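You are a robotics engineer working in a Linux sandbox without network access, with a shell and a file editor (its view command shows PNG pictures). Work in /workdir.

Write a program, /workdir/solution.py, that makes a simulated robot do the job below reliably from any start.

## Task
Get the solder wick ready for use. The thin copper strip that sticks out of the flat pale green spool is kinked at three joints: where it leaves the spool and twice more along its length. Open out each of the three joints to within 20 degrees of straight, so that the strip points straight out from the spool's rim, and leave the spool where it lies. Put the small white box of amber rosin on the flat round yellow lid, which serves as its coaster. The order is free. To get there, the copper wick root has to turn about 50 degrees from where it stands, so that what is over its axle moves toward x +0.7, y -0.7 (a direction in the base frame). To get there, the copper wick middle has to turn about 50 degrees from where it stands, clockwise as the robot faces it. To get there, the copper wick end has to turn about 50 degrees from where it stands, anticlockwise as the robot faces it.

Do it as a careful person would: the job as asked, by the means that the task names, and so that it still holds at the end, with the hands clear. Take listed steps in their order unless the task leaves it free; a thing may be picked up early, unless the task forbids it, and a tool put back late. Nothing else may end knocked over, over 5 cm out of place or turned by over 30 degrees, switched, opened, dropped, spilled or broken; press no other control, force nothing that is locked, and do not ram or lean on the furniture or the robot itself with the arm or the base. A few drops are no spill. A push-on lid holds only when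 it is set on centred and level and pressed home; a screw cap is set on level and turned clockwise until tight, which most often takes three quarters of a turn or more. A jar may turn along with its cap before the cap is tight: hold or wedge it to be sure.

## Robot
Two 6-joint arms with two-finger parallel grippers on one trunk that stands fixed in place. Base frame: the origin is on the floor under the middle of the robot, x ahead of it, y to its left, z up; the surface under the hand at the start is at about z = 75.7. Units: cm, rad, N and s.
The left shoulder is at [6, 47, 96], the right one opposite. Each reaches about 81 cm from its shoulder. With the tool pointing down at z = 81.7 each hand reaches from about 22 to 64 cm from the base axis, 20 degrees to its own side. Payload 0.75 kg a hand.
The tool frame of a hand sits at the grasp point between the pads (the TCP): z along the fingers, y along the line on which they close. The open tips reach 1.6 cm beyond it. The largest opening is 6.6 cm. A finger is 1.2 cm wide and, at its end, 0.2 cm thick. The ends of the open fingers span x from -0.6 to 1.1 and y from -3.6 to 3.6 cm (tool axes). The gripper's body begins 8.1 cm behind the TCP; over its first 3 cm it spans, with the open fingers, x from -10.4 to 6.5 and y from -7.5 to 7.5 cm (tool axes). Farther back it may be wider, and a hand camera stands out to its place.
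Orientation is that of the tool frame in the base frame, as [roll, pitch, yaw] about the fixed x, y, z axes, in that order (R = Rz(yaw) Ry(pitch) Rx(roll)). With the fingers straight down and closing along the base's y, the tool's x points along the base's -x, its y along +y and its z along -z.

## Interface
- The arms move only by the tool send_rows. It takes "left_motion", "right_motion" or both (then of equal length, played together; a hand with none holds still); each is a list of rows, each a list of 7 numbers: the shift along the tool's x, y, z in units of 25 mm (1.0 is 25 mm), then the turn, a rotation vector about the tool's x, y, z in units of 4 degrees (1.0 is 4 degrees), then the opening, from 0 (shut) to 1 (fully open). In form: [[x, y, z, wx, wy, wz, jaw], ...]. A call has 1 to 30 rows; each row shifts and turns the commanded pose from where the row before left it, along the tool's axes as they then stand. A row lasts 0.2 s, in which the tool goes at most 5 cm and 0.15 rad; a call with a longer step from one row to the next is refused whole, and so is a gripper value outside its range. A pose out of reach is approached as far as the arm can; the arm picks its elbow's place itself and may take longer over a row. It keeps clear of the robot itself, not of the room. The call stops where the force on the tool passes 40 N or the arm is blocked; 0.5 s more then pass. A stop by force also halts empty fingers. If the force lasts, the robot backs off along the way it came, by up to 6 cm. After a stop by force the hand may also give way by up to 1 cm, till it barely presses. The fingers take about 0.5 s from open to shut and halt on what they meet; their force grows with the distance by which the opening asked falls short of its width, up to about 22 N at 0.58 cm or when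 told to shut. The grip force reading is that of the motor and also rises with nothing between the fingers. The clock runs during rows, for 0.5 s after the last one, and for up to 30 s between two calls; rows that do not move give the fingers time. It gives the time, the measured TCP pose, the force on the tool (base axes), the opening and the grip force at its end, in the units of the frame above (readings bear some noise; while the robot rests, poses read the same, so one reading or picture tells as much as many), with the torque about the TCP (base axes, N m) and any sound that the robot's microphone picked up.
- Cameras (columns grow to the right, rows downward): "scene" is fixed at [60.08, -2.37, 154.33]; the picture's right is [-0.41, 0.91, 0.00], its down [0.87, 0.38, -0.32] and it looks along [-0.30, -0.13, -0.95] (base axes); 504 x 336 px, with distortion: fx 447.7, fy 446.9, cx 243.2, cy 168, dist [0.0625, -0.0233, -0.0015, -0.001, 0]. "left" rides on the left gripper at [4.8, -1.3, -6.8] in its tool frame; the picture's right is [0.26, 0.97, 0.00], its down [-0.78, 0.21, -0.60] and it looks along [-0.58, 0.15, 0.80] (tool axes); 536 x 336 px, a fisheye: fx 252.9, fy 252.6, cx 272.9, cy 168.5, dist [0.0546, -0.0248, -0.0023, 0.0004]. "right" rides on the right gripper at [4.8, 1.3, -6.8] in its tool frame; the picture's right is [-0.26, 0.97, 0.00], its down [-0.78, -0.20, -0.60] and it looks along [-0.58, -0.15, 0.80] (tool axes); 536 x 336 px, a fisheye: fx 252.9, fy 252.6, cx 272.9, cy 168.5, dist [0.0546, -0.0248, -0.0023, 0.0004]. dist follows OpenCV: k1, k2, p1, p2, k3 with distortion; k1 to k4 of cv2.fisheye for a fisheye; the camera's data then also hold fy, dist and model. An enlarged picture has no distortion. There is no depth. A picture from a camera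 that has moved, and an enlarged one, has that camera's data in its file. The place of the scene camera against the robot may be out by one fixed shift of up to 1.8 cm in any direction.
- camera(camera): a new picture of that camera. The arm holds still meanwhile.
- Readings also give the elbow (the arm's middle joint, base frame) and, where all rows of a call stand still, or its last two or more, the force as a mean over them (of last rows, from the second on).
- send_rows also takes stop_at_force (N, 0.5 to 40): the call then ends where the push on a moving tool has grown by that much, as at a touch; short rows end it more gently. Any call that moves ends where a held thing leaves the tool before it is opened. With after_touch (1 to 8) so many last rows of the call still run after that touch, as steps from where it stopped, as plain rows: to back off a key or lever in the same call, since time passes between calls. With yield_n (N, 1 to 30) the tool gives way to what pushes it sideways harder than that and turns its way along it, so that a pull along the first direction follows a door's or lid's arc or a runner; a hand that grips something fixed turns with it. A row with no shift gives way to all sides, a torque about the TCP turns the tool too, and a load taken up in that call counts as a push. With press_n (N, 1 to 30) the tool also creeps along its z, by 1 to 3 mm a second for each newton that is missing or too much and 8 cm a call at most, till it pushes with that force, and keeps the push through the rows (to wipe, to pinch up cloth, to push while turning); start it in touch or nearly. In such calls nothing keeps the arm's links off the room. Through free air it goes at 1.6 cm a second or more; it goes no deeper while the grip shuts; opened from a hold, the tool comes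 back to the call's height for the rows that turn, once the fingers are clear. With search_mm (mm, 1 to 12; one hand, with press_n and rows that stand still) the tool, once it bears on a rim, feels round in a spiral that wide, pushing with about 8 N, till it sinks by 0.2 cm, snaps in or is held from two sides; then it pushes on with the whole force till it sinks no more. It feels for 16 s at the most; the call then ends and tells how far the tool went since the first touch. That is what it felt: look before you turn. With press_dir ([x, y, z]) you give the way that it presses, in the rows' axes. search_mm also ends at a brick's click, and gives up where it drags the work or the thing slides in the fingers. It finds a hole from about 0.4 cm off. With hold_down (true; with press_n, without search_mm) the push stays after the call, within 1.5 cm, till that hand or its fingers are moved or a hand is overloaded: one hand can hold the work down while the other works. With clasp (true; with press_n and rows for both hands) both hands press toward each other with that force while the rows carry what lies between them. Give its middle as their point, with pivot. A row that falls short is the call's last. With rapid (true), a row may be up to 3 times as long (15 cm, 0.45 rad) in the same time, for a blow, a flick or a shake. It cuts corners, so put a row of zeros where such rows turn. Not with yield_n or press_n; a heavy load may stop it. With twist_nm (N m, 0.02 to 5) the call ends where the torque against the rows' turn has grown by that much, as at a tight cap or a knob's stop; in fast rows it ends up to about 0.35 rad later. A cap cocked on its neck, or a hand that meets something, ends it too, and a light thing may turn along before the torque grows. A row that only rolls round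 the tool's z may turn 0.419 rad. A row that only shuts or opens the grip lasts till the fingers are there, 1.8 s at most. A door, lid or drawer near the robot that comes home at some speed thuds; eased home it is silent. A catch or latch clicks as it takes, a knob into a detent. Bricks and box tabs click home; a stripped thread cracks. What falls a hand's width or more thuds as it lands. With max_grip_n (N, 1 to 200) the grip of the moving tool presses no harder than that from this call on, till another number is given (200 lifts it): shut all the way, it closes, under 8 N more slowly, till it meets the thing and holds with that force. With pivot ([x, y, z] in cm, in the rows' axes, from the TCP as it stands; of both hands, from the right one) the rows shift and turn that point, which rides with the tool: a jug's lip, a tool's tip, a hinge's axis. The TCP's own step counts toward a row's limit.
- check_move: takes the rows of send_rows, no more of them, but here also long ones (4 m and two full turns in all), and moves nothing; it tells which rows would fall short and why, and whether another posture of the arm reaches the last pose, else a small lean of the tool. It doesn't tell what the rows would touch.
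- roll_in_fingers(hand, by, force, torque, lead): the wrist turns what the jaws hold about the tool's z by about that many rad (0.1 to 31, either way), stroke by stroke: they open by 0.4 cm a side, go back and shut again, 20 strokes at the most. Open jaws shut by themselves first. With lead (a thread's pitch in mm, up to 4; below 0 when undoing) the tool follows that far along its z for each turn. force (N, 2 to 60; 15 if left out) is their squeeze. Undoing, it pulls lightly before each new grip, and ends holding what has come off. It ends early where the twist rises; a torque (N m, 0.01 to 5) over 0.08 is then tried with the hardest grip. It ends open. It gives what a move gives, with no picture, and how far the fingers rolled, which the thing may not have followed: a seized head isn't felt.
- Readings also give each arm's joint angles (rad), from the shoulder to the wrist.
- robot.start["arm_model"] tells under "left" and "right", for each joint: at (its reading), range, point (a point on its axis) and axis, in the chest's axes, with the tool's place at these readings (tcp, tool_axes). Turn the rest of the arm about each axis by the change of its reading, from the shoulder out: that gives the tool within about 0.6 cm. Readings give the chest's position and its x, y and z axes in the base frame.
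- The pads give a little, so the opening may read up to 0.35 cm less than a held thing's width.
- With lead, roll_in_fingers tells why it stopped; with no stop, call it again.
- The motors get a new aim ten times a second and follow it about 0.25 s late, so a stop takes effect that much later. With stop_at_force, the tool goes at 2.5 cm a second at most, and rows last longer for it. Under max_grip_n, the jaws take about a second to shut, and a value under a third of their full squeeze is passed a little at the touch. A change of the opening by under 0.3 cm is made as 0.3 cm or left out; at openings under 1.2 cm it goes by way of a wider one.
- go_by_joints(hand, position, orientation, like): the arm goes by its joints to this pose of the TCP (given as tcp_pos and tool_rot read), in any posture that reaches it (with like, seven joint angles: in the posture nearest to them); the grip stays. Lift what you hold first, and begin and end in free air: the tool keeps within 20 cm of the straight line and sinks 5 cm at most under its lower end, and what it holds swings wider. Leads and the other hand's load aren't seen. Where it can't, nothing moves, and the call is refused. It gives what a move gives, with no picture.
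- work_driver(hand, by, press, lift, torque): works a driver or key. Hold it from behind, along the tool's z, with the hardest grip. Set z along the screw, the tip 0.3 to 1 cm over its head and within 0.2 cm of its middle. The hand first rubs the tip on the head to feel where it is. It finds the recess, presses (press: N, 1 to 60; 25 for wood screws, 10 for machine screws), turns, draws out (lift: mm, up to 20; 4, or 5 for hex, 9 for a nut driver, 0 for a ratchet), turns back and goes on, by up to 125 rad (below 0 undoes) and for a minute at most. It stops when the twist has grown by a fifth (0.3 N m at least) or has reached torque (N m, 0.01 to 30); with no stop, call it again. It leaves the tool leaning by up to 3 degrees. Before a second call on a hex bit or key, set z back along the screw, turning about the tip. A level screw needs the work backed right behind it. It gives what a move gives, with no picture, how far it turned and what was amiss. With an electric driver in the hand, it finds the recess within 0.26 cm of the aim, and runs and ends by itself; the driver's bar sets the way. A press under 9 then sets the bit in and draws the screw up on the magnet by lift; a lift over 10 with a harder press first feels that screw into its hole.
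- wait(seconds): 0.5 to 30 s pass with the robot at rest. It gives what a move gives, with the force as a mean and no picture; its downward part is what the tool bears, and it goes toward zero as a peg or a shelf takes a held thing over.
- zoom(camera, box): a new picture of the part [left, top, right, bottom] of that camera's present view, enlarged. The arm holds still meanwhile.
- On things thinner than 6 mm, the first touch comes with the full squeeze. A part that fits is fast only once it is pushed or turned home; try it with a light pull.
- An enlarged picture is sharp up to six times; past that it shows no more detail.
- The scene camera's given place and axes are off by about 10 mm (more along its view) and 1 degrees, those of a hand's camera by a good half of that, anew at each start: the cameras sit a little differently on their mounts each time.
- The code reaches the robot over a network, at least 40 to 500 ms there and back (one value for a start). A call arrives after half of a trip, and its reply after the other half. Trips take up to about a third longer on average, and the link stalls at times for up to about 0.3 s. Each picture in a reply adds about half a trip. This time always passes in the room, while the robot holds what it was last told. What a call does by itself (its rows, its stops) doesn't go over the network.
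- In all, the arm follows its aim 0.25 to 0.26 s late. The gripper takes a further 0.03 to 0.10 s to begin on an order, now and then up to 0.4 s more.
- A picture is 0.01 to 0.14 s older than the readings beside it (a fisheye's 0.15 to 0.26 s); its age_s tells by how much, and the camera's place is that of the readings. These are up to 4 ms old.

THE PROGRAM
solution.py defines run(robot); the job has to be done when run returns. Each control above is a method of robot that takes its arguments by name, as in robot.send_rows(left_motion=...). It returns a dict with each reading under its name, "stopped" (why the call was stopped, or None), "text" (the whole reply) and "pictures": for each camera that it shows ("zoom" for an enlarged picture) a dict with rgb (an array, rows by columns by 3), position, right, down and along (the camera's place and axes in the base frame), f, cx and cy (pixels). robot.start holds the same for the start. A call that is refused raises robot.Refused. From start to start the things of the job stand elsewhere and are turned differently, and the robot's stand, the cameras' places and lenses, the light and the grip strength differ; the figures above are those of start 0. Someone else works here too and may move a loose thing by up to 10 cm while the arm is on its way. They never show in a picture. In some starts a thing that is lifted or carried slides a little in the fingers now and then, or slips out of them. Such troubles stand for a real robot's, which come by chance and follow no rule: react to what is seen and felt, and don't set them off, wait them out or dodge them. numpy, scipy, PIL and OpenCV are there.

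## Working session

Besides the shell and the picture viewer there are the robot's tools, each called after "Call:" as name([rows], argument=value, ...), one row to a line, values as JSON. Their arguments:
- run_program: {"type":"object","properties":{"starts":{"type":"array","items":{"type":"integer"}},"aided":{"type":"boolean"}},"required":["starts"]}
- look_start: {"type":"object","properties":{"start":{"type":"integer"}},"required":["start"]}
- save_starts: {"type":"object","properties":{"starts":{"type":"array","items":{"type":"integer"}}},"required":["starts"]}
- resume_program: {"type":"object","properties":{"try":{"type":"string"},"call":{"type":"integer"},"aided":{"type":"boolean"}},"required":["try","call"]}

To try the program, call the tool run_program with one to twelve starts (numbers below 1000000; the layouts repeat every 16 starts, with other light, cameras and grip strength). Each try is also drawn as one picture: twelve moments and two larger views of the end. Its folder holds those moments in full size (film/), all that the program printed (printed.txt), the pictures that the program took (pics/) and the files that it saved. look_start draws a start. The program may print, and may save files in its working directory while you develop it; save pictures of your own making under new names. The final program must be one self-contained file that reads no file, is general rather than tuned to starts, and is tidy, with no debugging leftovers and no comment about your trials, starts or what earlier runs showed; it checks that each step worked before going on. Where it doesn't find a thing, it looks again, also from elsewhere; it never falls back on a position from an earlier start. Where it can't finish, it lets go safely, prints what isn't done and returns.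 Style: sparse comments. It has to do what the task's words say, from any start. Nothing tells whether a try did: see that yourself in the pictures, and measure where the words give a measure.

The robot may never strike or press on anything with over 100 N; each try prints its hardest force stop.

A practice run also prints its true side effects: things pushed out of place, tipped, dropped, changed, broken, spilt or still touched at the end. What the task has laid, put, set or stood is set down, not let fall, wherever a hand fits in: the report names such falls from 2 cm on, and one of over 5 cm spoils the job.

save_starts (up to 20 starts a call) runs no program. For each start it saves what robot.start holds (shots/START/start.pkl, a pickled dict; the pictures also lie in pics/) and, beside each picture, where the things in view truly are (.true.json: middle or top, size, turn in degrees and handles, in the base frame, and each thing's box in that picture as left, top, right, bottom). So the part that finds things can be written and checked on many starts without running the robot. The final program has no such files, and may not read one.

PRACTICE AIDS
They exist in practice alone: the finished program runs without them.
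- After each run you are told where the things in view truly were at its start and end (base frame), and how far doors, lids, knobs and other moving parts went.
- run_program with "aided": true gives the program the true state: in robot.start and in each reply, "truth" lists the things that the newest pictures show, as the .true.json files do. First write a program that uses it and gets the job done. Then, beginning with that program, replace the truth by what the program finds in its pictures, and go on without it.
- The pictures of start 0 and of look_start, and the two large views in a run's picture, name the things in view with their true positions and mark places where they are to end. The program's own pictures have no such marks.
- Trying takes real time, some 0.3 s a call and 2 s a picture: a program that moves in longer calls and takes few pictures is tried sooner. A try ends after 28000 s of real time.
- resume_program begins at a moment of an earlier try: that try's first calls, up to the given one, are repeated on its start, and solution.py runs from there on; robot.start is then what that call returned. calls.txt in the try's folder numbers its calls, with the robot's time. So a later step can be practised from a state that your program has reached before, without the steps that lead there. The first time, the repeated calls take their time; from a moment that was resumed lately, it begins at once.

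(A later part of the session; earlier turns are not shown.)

Call:
run_program(starts=[223,224,226,227,228,229,230,231,232,233])

```text
start 223: the program ran to its end; ended at 201 s after 155 calls; force stops 0; side effects: none; picture: runs/048_start223/film.png
truly, at the start (base frame, cm): rosin box middle [52.6, 7.8, 76.1], turned -156.0 degrees; flux tub lid middle [49.7, 15.0, 75.4], turned -90.0 degrees; flux paste tub middle [37.8, -15.3, 77.8], turned -9.0 degrees; microscope head middle [36.2, -30.0, 104.8], slid to -0.0 (shut -2.0, open 2.0); dust blower middle [36.8, -24.7, 78.8]; solder wick spool middle [42.0, 9.0, 75.4], turned -90.0 degrees; battery cell pack middle [53.0, -19.3, 78.2], turned -90.0 degrees; heat tape roll middle [51.9, -19.5, 77.0], turned -90.0 degrees; microscope cord middle [58.3, -21.9, 85.1]; speakers drawer middle [64.0, 21.3, 86.1], slid to 0.0 (shut 0.0, open 9.5); motors drawer middle [64.0, 14.6, 86.1], slid to 0.0 (shut 0.0, open 9.5); cameras drawer middle [64.0, 28.0, 86.1], slid to 0.0 (shut 0.0, open 9.5); shields drawer middle [64.0, 21.3, 81.4], slid to 0.0 (shut 0.0, open 9.5); ports drawer middle [64.0, 7.9, 86.1], slid to 0.0 (shut 0.0, open 9.5); trays drawer middle [64.0, 14.6, 81.4], slid to 0.0 (shut 0.0, open 9.5); chips drawer middle [64.0, 28.0, 81.4], slid to 0.0 (shut 0.0, open 9.5)
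truly, at the end (base frame, cm): rosin box middle [50.1, 15.3, 77.0], turned 174.0 degrees; flux tub lid middle [49.8, 14.9, 75.4], turned -90.0 degrees; microscope head middle [36.2, -30.0, 104.8], slid to -0.0 (shut -2.0, open 2.0); dust blower middle [36.8, -24.7, 78.8]; flux paste tub middle [37.8, -15.3, 77.8], turned -9.0 degrees; soldering iron middle [27.1, -44.5, 76.4], turned 180.0 degrees; solder paste jar middle [36.6, -38.0, 77.5], turned 10.0 degrees; solder wick spool middle [41.6, 9.3, 75.4], turned -89.0 degrees; grey chip middle [39.6, -34.2, 76.1], turned -94.0 degrees; green chip middle [40.8, -35.6, 76.1], turned -94.0 degrees; phone main board middle [34.4, -48.8, 77.3], turned -64.0 degrees; paste jar lid middle [43.5, -38.1, 76.4], turned -90.0 degrees; board holder middle [36.0, -47.7, 76.9], turned -64.0 degrees; holder jaw middle [37.1, -47.1, 77.1], slid to -0.01 (shut -0.3, open 0.8)
truly, parts that move: microscope head slides from -20 (shut) to 20 (open) mm: -0 at the start, -0 to -0 on the way, -0 at the end; speakers drawer slides from 0 (shut) to 95 (open) mm: 0 at the start, 0 to 0 on the way, 0 at the end; motors drawer slides from 0 (shut) to 95 (open) mm: 0 at the start, 0 to 0 on the way, 0 at the end; cameras drawer slides from 0 (shut) to 95 (open) mm: 0 at the start, 0 to 0 on the way, 0 at the end; shields drawer slides from 0 (shut) to 95 (open) mm: 0 at the start, 0 to 0 on the way, 0 at the end; ports drawer slides from 0 (shut) to 95 (open) mm: 0 at the start, 0 to 0 on the way, 0 at the end; trays drawer slides from 0 (shut) to 95 (open) mm: 0 at the start, 0 to 0 on the way, 0 at the end; chips drawer slides from 0 (shut) to 95 (open) mm: 0 at the start, 0 to 0 on the way, 0 at the end
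The strip is straight and the box stands on the lid.

start 224: the program ran to its end; ended at 210 s after 186 calls; force stops 0; side effects: none; picture: runs/048_start224/film.png
truly, at the start (base frame, cm): copper wick root middle [43.5, -13.3, 75.9], turned to 49.9 degrees (shut -60.0, open 60.0); copper wick middle middle [44.4, -14.2, 76.5], turned to -50.0 degrees (shut -60.0, open 60.0); copper wick end middle [45.3, -15.2, 77.2], turned to 50.0 degrees (shut -60.0, open 60.0); rosin box middle [59.2, -17.9, 76.1], turned 27.0 degrees; flux tub lid middle [54.0, -0.6, 75.4], turned -90.0 degrees; solder wick spool middle [42.0, -11.0, 75.4], turned -90.0 degrees; microscope head middle [36.2, -50.0, 104.8], slid to -0.0 (shut -2.0, open 2.0); flux paste tub middle [42.0, -37.5, 77.8], turned 105.0 degrees; speakers drawer middle [68.3, 5.7, 86.1], slid to 0.0 (shut 0.0, open 9.5); motors drawer middle [68.3, -1.0, 86.1], slid to 0.0 (shut 0.0, open 9.5); cameras drawer middle [68.3, 12.4, 86.1], slid to 0.0 (shut 0.0, open 9.5); shields drawer middle [68.3, 5.7, 81.4], slid to 0.0 (shut 0.0, open 9.5); trays drawer middle [68.3, -1.0, 81.4], slid to 0.0 (shut 0.0, open 9.5); ports drawer middle [68.3, -7.7, 86.1], slid to 0.0 (shut 0.0, open 9.5); dust blower middle [36.8, -44.7, 78.8]; parts cabinet middle [69.2, 2.4, 82.2], turned -90.0 degrees
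truly, at the end (base frame, cm): copper wick root middle [43.5, -14.1, 75.2], turned to -9.3 degrees (shut -60.0, open 60.0); copper wick middle middle [44.7, -15.2, 75.0], turned to 9.0 degrees (shut -60.0, open 60.0); copper wick end middle [45.7, -16.5, 75.0], turned to 0.1 degrees (shut -60.0, open 60.0); rosin box middle [54.0, -0.6, 77.0], turned 29.0 degrees; flux tub lid middle [54.0, -0.6, 75.4], turned -90.0 degrees; solder wick spool middle [41.8, -11.7, 75.4], turned -89.0 degrees; microscope head middle [36.2, -50.0, 104.8], slid to -0.0 (shut -2.0, open 2.0); dust blower middle [36.8, -44.7, 78.8]; flux paste tub middle [42.0, -37.5, 77.8], turned 105.0 degrees; ring light switch middle [42.9, -46.2, 102.3], turned to 44.0 degrees (shut 0.0, open 44.0)
truly, parts that move: copper wick root turns from -60 (shut) to 60 (open) degrees: 49.9 at the start, -9.7 to 50.3 on the way, -9.3 at the end; copper wick middle turns from -60 (shut) to 60 (open) degrees: -50 at the start, -51.2 to 11.5 on the way, 9 at the end; copper wick end turns from -60 (shut) to 60 (open) degrees: 50 at the start, 0.1 to 50 on the way, 0.1 at the end; microscope head slides from -20 (shut) to 20 (open) mm: -0 at the start, -0 to -0 on the way, -0 at the end; speakers drawer slides from 0 (shut) to 95 (open) mm: 0 at the start, 0 to 0 on the way, 0 at the end; motors drawer slides from 0 (shut) to 95 (open) mm: 0 at the start, 0 to 0 on the way, 0 at the end; cameras drawer slides from 0 (shut) to 95 (open) mm: 0 at the start, 0 to 0 on the way, 0 at the end; shields drawer slides from 0 (shut) to 95 (open) mm: 0 at the start, 0 to 0 on the way, 0 at the end
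The strip is straight and the box stands on the lid.

start 226: the program ran to its end; ended at 187 s after 158 calls; force stops 0; side effects: none; picture: runs/048_start226/film.png
truly, at the start (base frame, cm): rosin box middle [60.0, 5.8, 76.1], turned -143.0 degrees; flux tub lid middle [59.0, 14.4, 75.4], turned -90.0 degrees; ring light switch middle [47.9, -31.2, 102.3], turned to 44.0 degrees (shut 0.0, open 44.0); microscope head middle [41.2, -35.0, 104.8], slid to -0.0 (shut -2.0, open 2.0); zoom knob middle [37.2, -37.3, 99.7], turned to 0.0 degrees (shut 0.0, open 270.0); flux paste tub middle [44.6, -20.2, 77.8], turned -153.0 degrees; ring light thumbscrew middle [38.8, -39.3, 97.1], turned to -0.0 degrees (shut 0.0, open 360.0); dust blower middle [41.8, -29.7, 78.8]; solder wick spool middle [47.0, 4.0, 75.4], turned -90.0 degrees; battery cell pack middle [58.0, -24.4, 78.2], turned -90.0 degrees; heat tape roll middle [56.9, -24.5, 77.0], turned -90.0 degrees; focus knob middle [51.1, -42.6, 96.5], turned to -0.2 degrees (shut -300.0, open 300.0); microscope cord middle [63.3, -26.9, 85.1]; grey chip middle [44.6, -39.2, 76.1], turned -94.0 degrees; solder paste jar middle [41.6, -43.0, 77.5], turned 10.0 degrees; paste jar lid middle [48.5, -43.1, 76.4], turned -90.0 degrees
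truly, at the end (base frame, cm): rosin box middle [59.4, 14.0, 77.0], turned -144.0 degrees; flux tub lid middle [59.2, 14.3, 75.4], turned -90.0 degrees; zoom knob middle [37.2, -37.3, 99.7], turned to 0.0 degrees (shut 0.0, open 270.0); microscope head middle [41.2, -35.0, 104.8], slid to -0.0 (shut -2.0, open 2.0); dust blower middle [41.8, -29.7, 78.8]; ring light switch middle [47.9, -31.2, 102.3], turned to 44.0 degrees (shut 0.0, open 44.0); flux paste tub middle [44.6, -20.2, 77.8], turned -153.0 degrees; solder wick spool middle [46.4, 4.7, 75.4], turned -87.0 degrees; soldering iron middle [32.1, -49.5, 76.4], turned 180.0 degrees; grey chip middle [44.6, -39.2, 76.1], turned -94.0 degrees
truly, parts that move: ring light switch turns from 0 (shut) to 44 (open) degrees: 44 at the start, 44 to 44 on the way, 44 at the end; microscope head slides from -20 (shut) to 20 (open) mm: -0 at the start, -0 to -0 on the way, -0 at the end; zoom knob turns from 0 (shut) to 270 (open) degrees: 0 at the start, 0 to 0 on the way, 0 at the end; ring light thumbscrew turns from 0 (shut) to 360 (open) degrees: -0 at the start, -0 to -0 on the way, -0 at the end; focus knob turns from -300 (shut) to 300 (open) degrees: -0.2 at the start, -0.2 to -0.2 on the way, -0.2 at the end; copper wick root turns from -60 (shut) to 60 (open) degrees: 49.9 at the start, -9.7 to 49.9 on the way, -7.7 at the end; copper wick middle turns from -60 (shut) to 60 (open) degrees: -50 at the start, -56.9 to 10.4 on the way, 5.8 at the end; copper wick end turns from -60 (shut) to 60 (open) degrees: 50 at the start, 1.7 to 50 on the way, 1.7 at the end
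The strip is straight and the box stands on the lid.

start 227: the program ran to its end; ended at 250 s after 174 calls; force stops 0; side effects: none; picture: runs/048_start227/film.png
truly, at the start (base frame, cm): rosin box middle [40.9, -5.8, 76.1], turned -147.0 degrees; flux tub lid middle [54.1, 5.0, 75.4], turned -90.0 degrees; ring light switch middle [47.9, -36.2, 102.3], turned to 44.0 degrees (shut 0.0, open 44.0); microscope head middle [41.2, -40.0, 104.8], slid to -0.0 (shut -2.0, open 2.0); zoom knob middle [37.2, -42.3, 99.7], turned to 0.0 degrees (shut 0.0, open 270.0); ring light thumbscrew middle [38.8, -44.3, 97.1], turned to -0.0 degrees (shut 0.0, open 360.0); flux paste tub middle [45.4, -25.1, 77.8], turned -159.0 degrees; dust blower middle [41.8, -34.7, 78.8]; battery cell pack middle [58.0, -29.4, 78.2], turned -90.0 degrees; heat tape roll middle [56.9, -29.5, 77.0], turned -90.0 degrees; microscope cord middle [63.3, -31.9, 85.1]; solder wick spool middle [47.0, -1.0, 75.4], turned -90.0 degrees; grey chip middle [44.6, -44.2, 76.1], turned -94.0 degrees; green chip middle [45.8, -45.6, 76.1], turned -94.0 degrees; solder paste jar middle [41.6, -48.0, 77.5], turned 10.0 degrees; speakers drawer middle [68.4, 11.3, 86.1], slid to 0.0 (shut 0.0, open 9.5)
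truly, at the end (base frame, cm): rosin box middle [54.4, 4.8, 77.0], turned -143.0 degrees; flux tub lid middle [54.3, 4.9, 75.4], turned -90.0 degrees; zoom knob middle [37.2, -42.3, 99.7], turned to 0.0 degrees (shut 0.0, open 270.0); microscope head middle [41.2, -40.0, 104.8], slid to -0.0 (shut -2.0, open 2.0); ring light thumbscrew middle [38.8, -44.3, 97.1], turned to -0.0 degrees (shut 0.0, open 360.0); dust blower middle [41.8, -34.7, 78.8]; flux paste tub middle [45.4, -25.1, 77.8], turned -159.0 degrees; ring light switch middle [47.9, -36.2, 102.3], turned to 44.0 degrees (shut 0.0, open 44.0)
truly, parts that move: ring light switch turns from 0 (shut) to 44 (open) degrees: 44 at the start, 44 to 44 on the way, 44 at the end; microscope head slides from -20 (shut) to 20 (open) mm: -0 at the start, -0 to -0 on the way, -0 at the end; zoom knob turns from 0 (shut) to 270 (open) degrees: 0 at the start, 0 to 0 on the way, 0 at the end; ring light thumbscrew turns from 0 (shut) to 360 (open) degrees: -0 at the start, -0 to -0 on the way, -0 at the end; speakers drawer slides from 0 (shut) to 95 (open) mm: 0 at the start, 0 to 0 on the way, 0 at the end; cameras drawer slides from 0 (shut) to 95 (open) mm: 0 at the start, 0 to 0 on the way, 0 at the end; motors drawer slides from 0 (shut) to 95 (open) mm: 0 at the start, 0 to 0 on the way, 0 at the end; ports drawer slides from 0 (shut) to 95 (open) mm: 0 at the start, 0 to 0 on the way, 0 at the end
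The strip is straight and the box stands on the lid.

start 228: the program ran to its end; ended at 194 s after 165 calls; force stops 0; side effects: none; picture: runs/048_start228/film.png
truly, at the start (base frame, cm): copper wick root middle [38.5, -13.2, 75.9], turned to 49.9 degrees (shut -60.0, open 60.0); copper wick middle middle [39.4, -14.2, 76.5], turned to -50.0 degrees (shut -60.0, open 60.0); copper wick end middle [40.3, -15.2, 77.2], turned to 50.0 degrees (shut -60.0, open 60.0); rosin box middle [47.1, -16.3, 76.1], turned -48.0 degrees; flux tub lid middle [53.3, -5.0, 75.4], turned -90.0 degrees; ring light switch middle [38.0, -46.1, 102.0], turned to 44.0 degrees (shut 0.0, open 44.0); microscope head middle [31.2, -50.0, 104.6], slid to -0.21 (shut -2.0, open 2.0); microscope cord middle [53.4, -42.0, 85.0]; focus knob middle [41.1, -57.6, 96.5], turned to -31.6 degrees (shut -300.0, open 300.0); solder wick spool middle [37.0, -11.0, 75.4], turned -90.0 degrees; battery cell pack middle [48.0, -39.3, 78.2], turned -90.0 degrees; flux paste tub middle [36.1, -37.2, 77.8], turned 71.0 degrees; heat tape roll middle [46.9, -39.5, 77.0], turned -90.0 degrees; dust blower middle [31.8, -44.6, 78.8]; microscope plug middle [67.5, -32.5, 79.2], turned -90.0 degrees; speakers drawer middle [67.6, 1.4, 86.1], slid to 0.0 (shut 0.0, open 9.5)
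truly, at the end (base frame, cm): copper wick root middle [38.5, -13.6, 75.2], turned to -9.7 degrees (shut -60.0, open 60.0); copper wick middle middle [39.6, -14.7, 75.0], turned to 9.7 degrees (shut -60.0, open 60.0); copper wick end middle [40.7, -16.0, 75.1], turned to 1.4 degrees (shut -60.0, open 60.0); rosin box middle [53.6, -5.0, 77.0], turned 2.0 degrees; flux tub lid middle [53.5, -5.0, 75.4], turned -90.0 degrees; solder wick spool middle [36.9, -11.1, 75.4], turned -91.0 degrees; flux paste tub middle [36.1, -37.2, 77.8], turned 71.0 degrees; microscope head middle [31.2, -50.0, 104.6], slid to -0.21 (shut -2.0, open 2.0); dust blower middle [31.8, -44.6, 78.8]; ring light switch middle [38.0, -46.1, 102.0], turned to 44.0 degrees (shut 0.0, open 44.0); heat tape roll middle [46.9, -39.5, 77.0], turned -90.0 degrees
truly, parts that move: copper wick root turns from -60 (shut) to 60 (open) degrees: 49.9 at the start, -9.7 to 49.9 on the way, -9.7 at the end; copper wick middle turns from -60 (shut) to 60 (open) degrees: -50 at the start, -51.6 to 10.6 on the way, 9.7 at the end; copper wick end turns from -60 (shut) to 60 (open) degrees: 50 at the start, 1.4 to 50 on the way, 1.4 at the end; ring light switch turns from 0 (shut) to 44 (open) degrees: 44 at the start, 44 to 44 on the way, 44 at the end; microscope head slides from -20 (shut) to 20 (open) mm: -2.1 at the start, -2.1 to -2.1 on the way, -2.1 at the end; focus knob turns from -300 (shut) to 300 (open) degrees: -31.6 at the start, -31.6 to -31.6 on the way, -31.6 at the end; speakers drawer slides from 0 (shut) to 95 (open) mm: 0 at the start, 0 to 0 on the way, 0 at the end; motors drawer slides from 0 (shut) to 95 (open) mm: 0 at the start, 0 to 0 on the way, 0 at the end
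The strip is straight and the box stands on the lid.

start 229: the program ran to its end; ended at 287 s after 220 calls; force stops 0; side effects: none; picture: runs/048_start229/film.png
truly, at the start (base frame, cm): copper wick middle middle [49.4, -14.2, 76.5], turned to -50.0 degrees (shut -60.0, open 60.0); rosin box middle [57.7, -20.1, 76.1], turned 74.0 degrees; flux tub lid middle [56.0, -5.0, 75.4], turned -90.0 degrees; ring light switch middle [48.0, -46.1, 102.3], turned to 44.0 degrees (shut 0.0, open 44.0); microscope head middle [41.2, -50.0, 104.8], slid to -0.0 (shut -2.0, open 2.0); zoom knob middle [37.2, -52.3, 99.7], turned to 0.0 degrees (shut 0.0, open 270.0); flux paste tub middle [46.9, -36.4, 77.8], turned 164.0 degrees; dust blower middle [41.8, -44.6, 78.8]; microscope cord middle [63.3, -41.9, 85.1]; battery cell pack middle [58.0, -39.3, 78.2], turned -90.0 degrees; heat tape roll middle [56.9, -39.5, 77.0], turned -90.0 degrees; grey chip middle [44.6, -54.2, 76.1], turned -94.0 degrees; green chip middle [45.8, -55.6, 76.1], turned -94.0 degrees; solder paste jar middle [41.6, -58.0, 77.5], turned 10.0 degrees; solder wick spool middle [47.0, -11.0, 75.4], turned -90.0 degrees; paste jar lid middle [48.5, -58.1, 76.4], turned -90.0 degrees
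truly, at the end (base frame, cm): rosin box middle [56.6, -4.9, 77.0], turned 109.0 degrees; flux tub lid middle [56.2, -4.9, 75.4], turned -90.0 degrees; zoom knob middle [37.2, -52.3, 99.7], turned to 0.0 degrees (shut 0.0, open 270.0); solder wick spool middle [46.2, -12.6, 75.4], turned -94.0 degrees; microscope head middle [41.2, -50.0, 104.8], slid to -0.0 (shut -2.0, open 2.0); dust blower middle [41.8, -44.6, 78.8]; flux paste tub middle [46.9, -36.4, 77.8], turned 164.0 degrees; ring light thumbscrew middle [38.8, -54.3, 97.1], turned to -0.0 degrees (shut 0.0, open 360.0); ring light switch middle [48.0, -46.1, 102.3], turned to 44.0 degrees (shut 0.0, open 44.0)
truly, parts that move: copper wick middle turns from -60 (shut) to 60 (open) degrees: -50 at the start, -54.7 to 11.3 on the way, 8.7 at the end; ring light switch turns from 0 (shut) to 44 (open) degrees: 44 at the start, 44 to 44 on the way, 44 at the end; microscope head slides from -20 (shut) to 20 (open) mm: -0 at the start, -0 to -0 on the way, -0 at the end; zoom knob turns from 0 (shut) to 270 (open) degrees: 0 at the start, 0 to 0 on the way, 0 at the end; cameras drawer slides from 0 (shut) to 95 (open) mm: 0 at the start, 0 to 0 on the way, 0 at the end; speakers drawer slides from 0 (shut) to 95 (open) mm: 0 at the start, 0 to 0 on the way, 0 at the end; motors drawer slides from 0 (shut) to 95 (open) mm: 0 at the start, 0 to 0 on the way, 0 at the end; chips drawer slides from 0 (shut) to 95 (open) mm: 0 at the start, 0 to 0 on the way, 0 at the end
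Looking again: the right camera lost the box
The strip is straight and the box stands on the lid.

start 230: the program ran to its end; ended at 233 s after 195 calls; force stops 0; side effects: none; picture: runs/048_start230/film.png
truly, at the start (base frame, cm): rosin box middle [49.6, -9.1, 76.1], turned -59.0 degrees; flux tub lid middle [54.0, 4.2, 75.4], turned -90.0 degrees; ring light switch middle [42.9, -41.2, 102.3], turned to 44.0 degrees (shut 0.0, open 44.0); microscope head middle [36.2, -45.0, 104.8], slid to -0.0 (shut -2.0, open 2.0); flux paste tub middle [40.6, -31.9, 77.8], turned -145.0 degrees; dust blower middle [36.8, -39.7, 78.8]; solder wick spool middle [42.0, -6.0, 75.4], turned -90.0 degrees; battery cell pack middle [53.0, -34.3, 78.2], turned -90.0 degrees; microscope cord middle [58.3, -36.9, 85.1]; heat tape roll middle [51.9, -34.5, 77.0], turned -90.0 degrees; grey chip middle [39.6, -49.2, 76.1], turned -94.0 degrees; motors drawer middle [68.3, 3.8, 86.1], slid to 0.0 (shut 0.0, open 9.5); speakers drawer middle [68.3, 10.5, 86.1], slid to 0.0 (shut 0.0, open 9.5); ports drawer middle [68.3, -2.9, 86.1], slid to 0.0 (shut 0.0, open 9.5); green chip middle [40.8, -50.6, 76.1], turned -94.0 degrees; cameras drawer middle [68.3, 17.2, 86.1], slid to 0.0 (shut 0.0, open 9.5)
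truly, at the end (base frame, cm): rosin box middle [54.3, 3.8, 77.0], turned -66.0 degrees; flux tub lid middle [54.0, 4.1, 75.4], turned -90.0 degrees; microscope head middle [36.2, -45.0, 104.8], slid to -0.0 (shut -2.0, open 2.0); dust blower middle [36.8, -39.7, 78.8]; flux paste tub middle [40.6, -31.9, 77.8], turned -145.0 degrees; ring light switch middle [42.9, -41.2, 102.3], turned to 44.0 degrees (shut 0.0, open 44.0); solder wick spool middle [41.7, -6.2, 75.4], turned -89.0 degrees
truly, parts that move: ring light switch turns from 0 (shut) to 44 (open) degrees: 44 at the start, 44 to 44 on the way, 44 at the end; microscope head slides from -20 (shut) to 20 (open) mm: -0 at the start, -0 to -0 on the way, -0 at the end; motors drawer slides from 0 (shut) to 95 (open) mm: 0 at the start, 0 to 0 on the way, 0 at the end; speakers drawer slides from 0 (shut) to 95 (open) mm: 0 at the start, 0 to 0 on the way, 0 at the end; ports drawer slides from 0 (shut) to 95 (open) mm: 0 at the start, 0 to 0 on the way, 0 at the end; cameras drawer slides from 0 (shut) to 95 (open) mm: 0 at the start, 0 to 0 on the way, 0 at the end; trays drawer slides from 0 (shut) to 95 (open) mm: 0 at the start, 0 to 0 on the way, 0 at the end; shields drawer slides from 0 (shut) to 95 (open) mm: 0 at the start, 0 to 0 on the way, 0 at the end
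The strip is straight and the box stands on the lid.

start 231: the program ran to its end; ended at 258 s after 222 calls; force stops 0; side effects: none; picture: runs/048_start231/film.png
truly, at the start (base frame, cm): rosin box middle [53.2, -21.9, 76.1], turned 33.0 degrees; flux tub lid middle [50.9, 0.0, 75.4], turned -90.0 degrees; microscope head middle [36.2, -45.0, 104.8], slid to -0.0 (shut -2.0, open 2.0); zoom knob middle [32.2, -47.3, 99.7], turned to 0.0 degrees (shut 0.0, open 270.0); flux paste tub middle [41.5, -30.7, 77.8], turned -74.0 degrees; solder wick spool middle [42.0, -6.0, 75.4], turned -90.0 degrees; dust blower middle [36.8, -39.6, 78.8]; microscope cord middle [58.3, -36.9, 85.1]; battery cell pack middle [53.0, -34.3, 78.2], turned -90.0 degrees; heat tape roll middle [51.9, -34.5, 77.0], turned -90.0 degrees; speakers drawer middle [65.2, 6.3, 86.1], slid to 0.0 (shut 0.0, open 9.5); motors drawer middle [65.2, -0.4, 86.1], slid to 0.0 (shut 0.0, open 9.5); cameras drawer middle [65.2, 13.0, 86.1], slid to 0.0 (shut 0.0, open 9.5); ports drawer middle [65.2, -7.1, 86.1], slid to 0.0 (shut 0.0, open 9.5); shields drawer middle [65.2, 6.3, 81.4], slid to 0.0 (shut 0.0, open 9.5); trays drawer middle [65.2, -0.4, 81.4], slid to 0.0 (shut 0.0, open 9.5)
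truly, at the end (base frame, cm): rosin box middle [51.8, 0.0, 77.0], turned 5.0 degrees; flux tub lid middle [51.1, 0.1, 75.4], turned -90.0 degrees; microscope head middle [36.2, -45.0, 104.8], slid to -0.0 (shut -2.0, open 2.0); dust blower middle [36.8, -39.6, 78.8]; flux paste tub middle [41.5, -30.7, 77.8], turned -74.0 degrees; solder wick spool middle [41.6, -6.9, 75.4], turned -91.0 degrees
truly, parts that move: microscope head slides from -20 (shut) to 20 (open) mm: -0 at the start, -0 to -0 on the way, -0 at the end; zoom knob turns from 0 (shut) to 270 (open) degrees: 0 at the start, 0 to 0 on the way, 0 at the end; speakers drawer slides from 0 (shut) to 95 (open) mm: 0 at the start, 0 to 0 on the way, 0 at the end; motors drawer slides from 0 (shut) to 95 (open) mm: 0 at the start, 0 to 0 on the way, 0 at the end; cameras drawer slides from 0 (shut) to 95 (open) mm: 0 at the start, 0 to 0 on the way, 0 at the end; ports drawer slides from 0 (shut) to 95 (open) mm: 0 at the start, 0 to 0 on the way, 0 at the end; shields drawer slides from 0 (shut) to 95 (open) mm: 0 at the start, 0 to 0 on the way, 0 at the end; trays drawer slides from 0 (shut) to 95 (open) mm: 0 at the start, 0 to 0 on the way, 0 at the end
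Looking again: the right camera lost the box
The strip is straight and the box stands on the lid.

start 232: the program ran to its end; ended at 198 s after 172 calls; force stops 0; side effects: none; picture: runs/048_start232/film.png
truly, at the start (base frame, cm): copper wick root middle [43.5, -13.3, 75.9], turned to 49.9 degrees (shut -60.0, open 60.0); copper wick middle middle [44.4, -14.2, 76.5], turned to -50.0 degrees (shut -60.0, open 60.0); copper wick end middle [45.3, -15.2, 77.2], turned to 50.0 degrees (shut -60.0, open 60.0); rosin box middle [56.8, -9.5, 76.1], turned 110.0 degrees; flux tub lid middle [54.0, -1.1, 75.4], turned -90.0 degrees; ring light switch middle [42.9, -46.2, 102.3], turned to 44.0 degrees (shut 0.0, open 44.0); flux paste tub middle [41.3, -35.0, 77.8], turned -57.0 degrees; microscope head middle [36.2, -50.0, 104.8], slid to -0.0 (shut -2.0, open 2.0); microscope cord middle [58.3, -41.9, 85.1]; solder wick spool middle [42.0, -11.0, 75.4], turned -90.0 degrees; battery cell pack middle [53.0, -39.3, 78.2], turned -90.0 degrees; heat tape roll middle [51.9, -39.5, 77.0], turned -90.0 degrees; dust blower middle [36.8, -44.7, 78.8]; speakers drawer middle [68.3, 5.2, 86.1], slid to 0.0 (shut 0.0, open 9.5); motors drawer middle [68.3, -1.5, 86.1], slid to 0.0 (shut 0.0, open 9.5); focus knob middle [46.1, -57.6, 96.5], turned to -0.2 degrees (shut -300.0, open 300.0)
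truly, at the end (base frame, cm): copper wick root middle [43.7, -13.7, 75.2], turned to -9.1 degrees (shut -60.0, open 60.0); copper wick middle middle [44.9, -14.8, 75.0], turned to 8.6 degrees (shut -60.0, open 60.0); copper wick end middle [46.0, -16.0, 75.0], turned to 0.4 degrees (shut -60.0, open 60.0); rosin box middle [54.4, -1.0, 77.0], turned 121.0 degrees; flux tub lid middle [54.0, -1.1, 75.4], turned -90.0 degrees; solder wick spool middle [41.9, -11.4, 75.4], turned -87.0 degrees; flux paste tub middle [41.3, -35.0, 77.8], turned -57.0 degrees; microscope head middle [36.2, -50.0, 104.8], slid to -0.0 (shut -2.0, open 2.0); dust blower middle [36.8, -44.7, 78.8]
truly, parts that move: copper wick root turns from -60 (shut) to 60 (open) degrees: 49.9 at the start, -9.7 to 49.9 on the way, -9.1 at the end; copper wick middle turns from -60 (shut) to 60 (open) degrees: -50 at the start, -53.6 to 10.1 on the way, 8.6 at the end; copper wick end turns from -60 (shut) to 60 (open) degrees: 50 at the start, 0.4 to 50 on the way, 0.4 at the end; ring light switch turns from 0 (shut) to 44 (open) degrees: 44 at the start, 44 to 44 on the way, 44 at the end; microscope head slides from -20 (shut) to 20 (open) mm: -0 at the start, -0 to -0 on the way, -0 at the end; speakers drawer slides from 0 (shut) to 95 (open) mm: 0 at the start, 0 to 0 on the way, 0 at the end; motors drawer slides from 0 (shut) to 95 (open) mm: 0 at the start, 0 to 0 on the way, 0 at the end; focus knob turns from -300 (shut) to 300 (open) degrees: -0.2 at the start, -0.2 to -0.2 on the way, -0.2 at the end
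The strip is straight and the box stands on the lid.

start 233: the program ran to its end; ended at 223 s after 160 calls; force stops 0; side effects: none; picture: runs/048_start233/film.png
truly, at the start (base frame, cm): copper wick root middle [43.5, 1.7, 75.9], turned to 49.9 degrees (shut -60.0, open 60.0); copper wick middle middle [44.4, 0.8, 76.5], turned to -50.0 degrees (shut -60.0, open 60.0); copper wick end middle [45.3, -0.2, 77.2], turned to 50.0 degrees (shut -60.0, open 60.0); rosin box middle [49.7, 2.0, 76.1], turned -106.0 degrees; flux tub lid middle [51.0, 10.0, 75.4], turned -90.0 degrees; flux paste tub middle [36.5, -20.2, 77.8], turned 138.0 degrees; cameras drawer middle [65.3, 23.0, 86.1], slid to 0.0 (shut 0.0, open 9.5); ring light switch middle [42.9, -31.2, 102.3], turned to 44.0 degrees (shut 0.0, open 44.0); chips drawer middle [65.3, 23.0, 81.4], slid to 0.0 (shut 0.0, open 9.5); speakers drawer middle [65.3, 16.3, 86.1], slid to 0.0 (shut 0.0, open 9.5); dust blower middle [36.8, -29.7, 78.8]; microscope head middle [36.2, -35.0, 104.8], slid to -0.0 (shut -2.0, open 2.0); shields drawer middle [65.3, 16.3, 81.4], slid to 0.0 (shut 0.0, open 9.5); picks drawer middle [65.3, 23.0, 76.7], slid to 0.0 (shut 0.0, open 9.5); motors drawer middle [65.3, 9.6, 86.1], slid to 0.0 (shut 0.0, open 9.5); parts cabinet middle [66.2, 13.0, 82.2], turned -90.0 degrees
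truly, at the end (base frame, cm): copper wick root middle [43.2, 1.9, 75.2], turned to -8.6 degrees (shut -60.0, open 60.0); copper wick middle middle [44.3, 0.8, 75.1], turned to 7.6 degrees (shut -60.0, open 60.0); copper wick end middle [45.4, -0.5, 75.0], turned to 0.8 degrees (shut -60.0, open 60.0); rosin box middle [51.1, 10.2, 77.0], turned -103.0 degrees; flux tub lid middle [51.1, 10.0, 75.4], turned -90.0 degrees; zoom knob middle [32.2, -37.3, 99.7], turned to 0.0 degrees (shut 0.0, open 270.0); microscope head middle [36.2, -35.0, 104.8], slid to -0.0 (shut -2.0, open 2.0); ring light thumbscrew middle [33.8, -39.3, 97.1], turned to -0.0 degrees (shut 0.0, open 360.0); flux paste tub middle [36.5, -20.2, 77.8], turned 138.0 degrees; dust blower middle [36.8, -29.7, 78.8]; ring light switch middle [42.9, -31.2, 102.3], turned to 44.0 degrees (shut 0.0, open 44.0); solder wick spool middle [41.5, 4.3, 75.4], turned -89.0 degrees; solder paste jar middle [36.6, -43.0, 77.5], turned 10.0 degrees; grey chip middle [39.6, -39.2, 76.1], turned -94.0 degrees; soldering iron middle [27.1, -49.5, 76.4], turned 180.0 degrees; green chip middle [40.8, -40.6, 76.1], turned -94.0 degrees
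truly, parts that move: copper wick root turns from -60 (shut) to 60 (open) degrees: 49.9 at the start, -9.7 to 49.9 on the way, -8.6 at the end; copper wick middle turns from -60 (shut) to 60 (open) degrees: -50 at the start, -55.6 to 10.6 on the way, 7.6 at the end; copper wick end turns from -60 (shut) to 60 (open) degrees: 50 at the start, 0.8 to 50 on the way, 0.8 at the end; cameras drawer slides from 0 (shut) to 95 (open) mm: 0 at the start, 0 to 0 on the way, 0 at the end; ring light switch turns from 0 (shut) to 44 (open) degrees: 44 at the start, 44 to 44 on the way, 44 at the end; chips drawer slides from 0 (shut) to 95 (open) mm: 0 at the start, 0 to 0 on the way, 0 at the end; speakers drawer slides from 0 (shut) to 95 (open) mm: 0 at the start, 0 to 0 on the way, 0 at the end; microscope head slides from -20 (shut) to 20 (open) mm: -0 at the start, -0 to -0 on the way, -0 at the end
The strip is straight and the box stands on the lid.
```

```bash
cd /workdir/dev; cp ../solution.py final_d.py; cat lastst.py; python3 lastst.py start223 start227 start229 start230 start231; ls /workdir
```

```text
import sys, glob, json, numpy as np
from PIL import Image, ImageDraw
tiles=[]
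for r in sys.argv[1:]:
    d=glob.glob('/workdir/runs/*'+r)[-1] if not r[0]=='/' else r
    d=sorted(glob.glob('/workdir/runs/*'+r))[-1]
    best=None
    for f in sorted(glob.glob(d+'/pics/*_zoom.json')):
        j=json.load(open(f))
        if j['position'][2]>95: continue
        a=np.array(Image.open(f[:-4]+'png').convert('RGB')).astype(float)+4
        g=((a[...,1]>1.15*a[...,0])&(a[...,2]>a[...,0])&(a[...,2]<1.08*a[...,1])&(a[...,1]>60)).mean()
        if g>0.035 and j['position'][2]<92: best=f
    im=Image.open(best[:-4]+'png').convert('RGB'); im.thumbnail((480,480)); ImageDraw.Draw(im).text((4,4),best.split('/')[-3]+' '+best.split('/')[-1],fill=(255,0,0)); tiles.append(im)
n=min(len(tiles),4); W=Image.new('RGB',(480*n,480*((len(tiles)+n-1)//n)))
for i,t in enumerate(tiles): W.paste(t,(480*(i%n),480*(i//n)))
W.save('/tmp/m.png')
__pycache__
dev
pics
runs
shots
solution.py
start0
```

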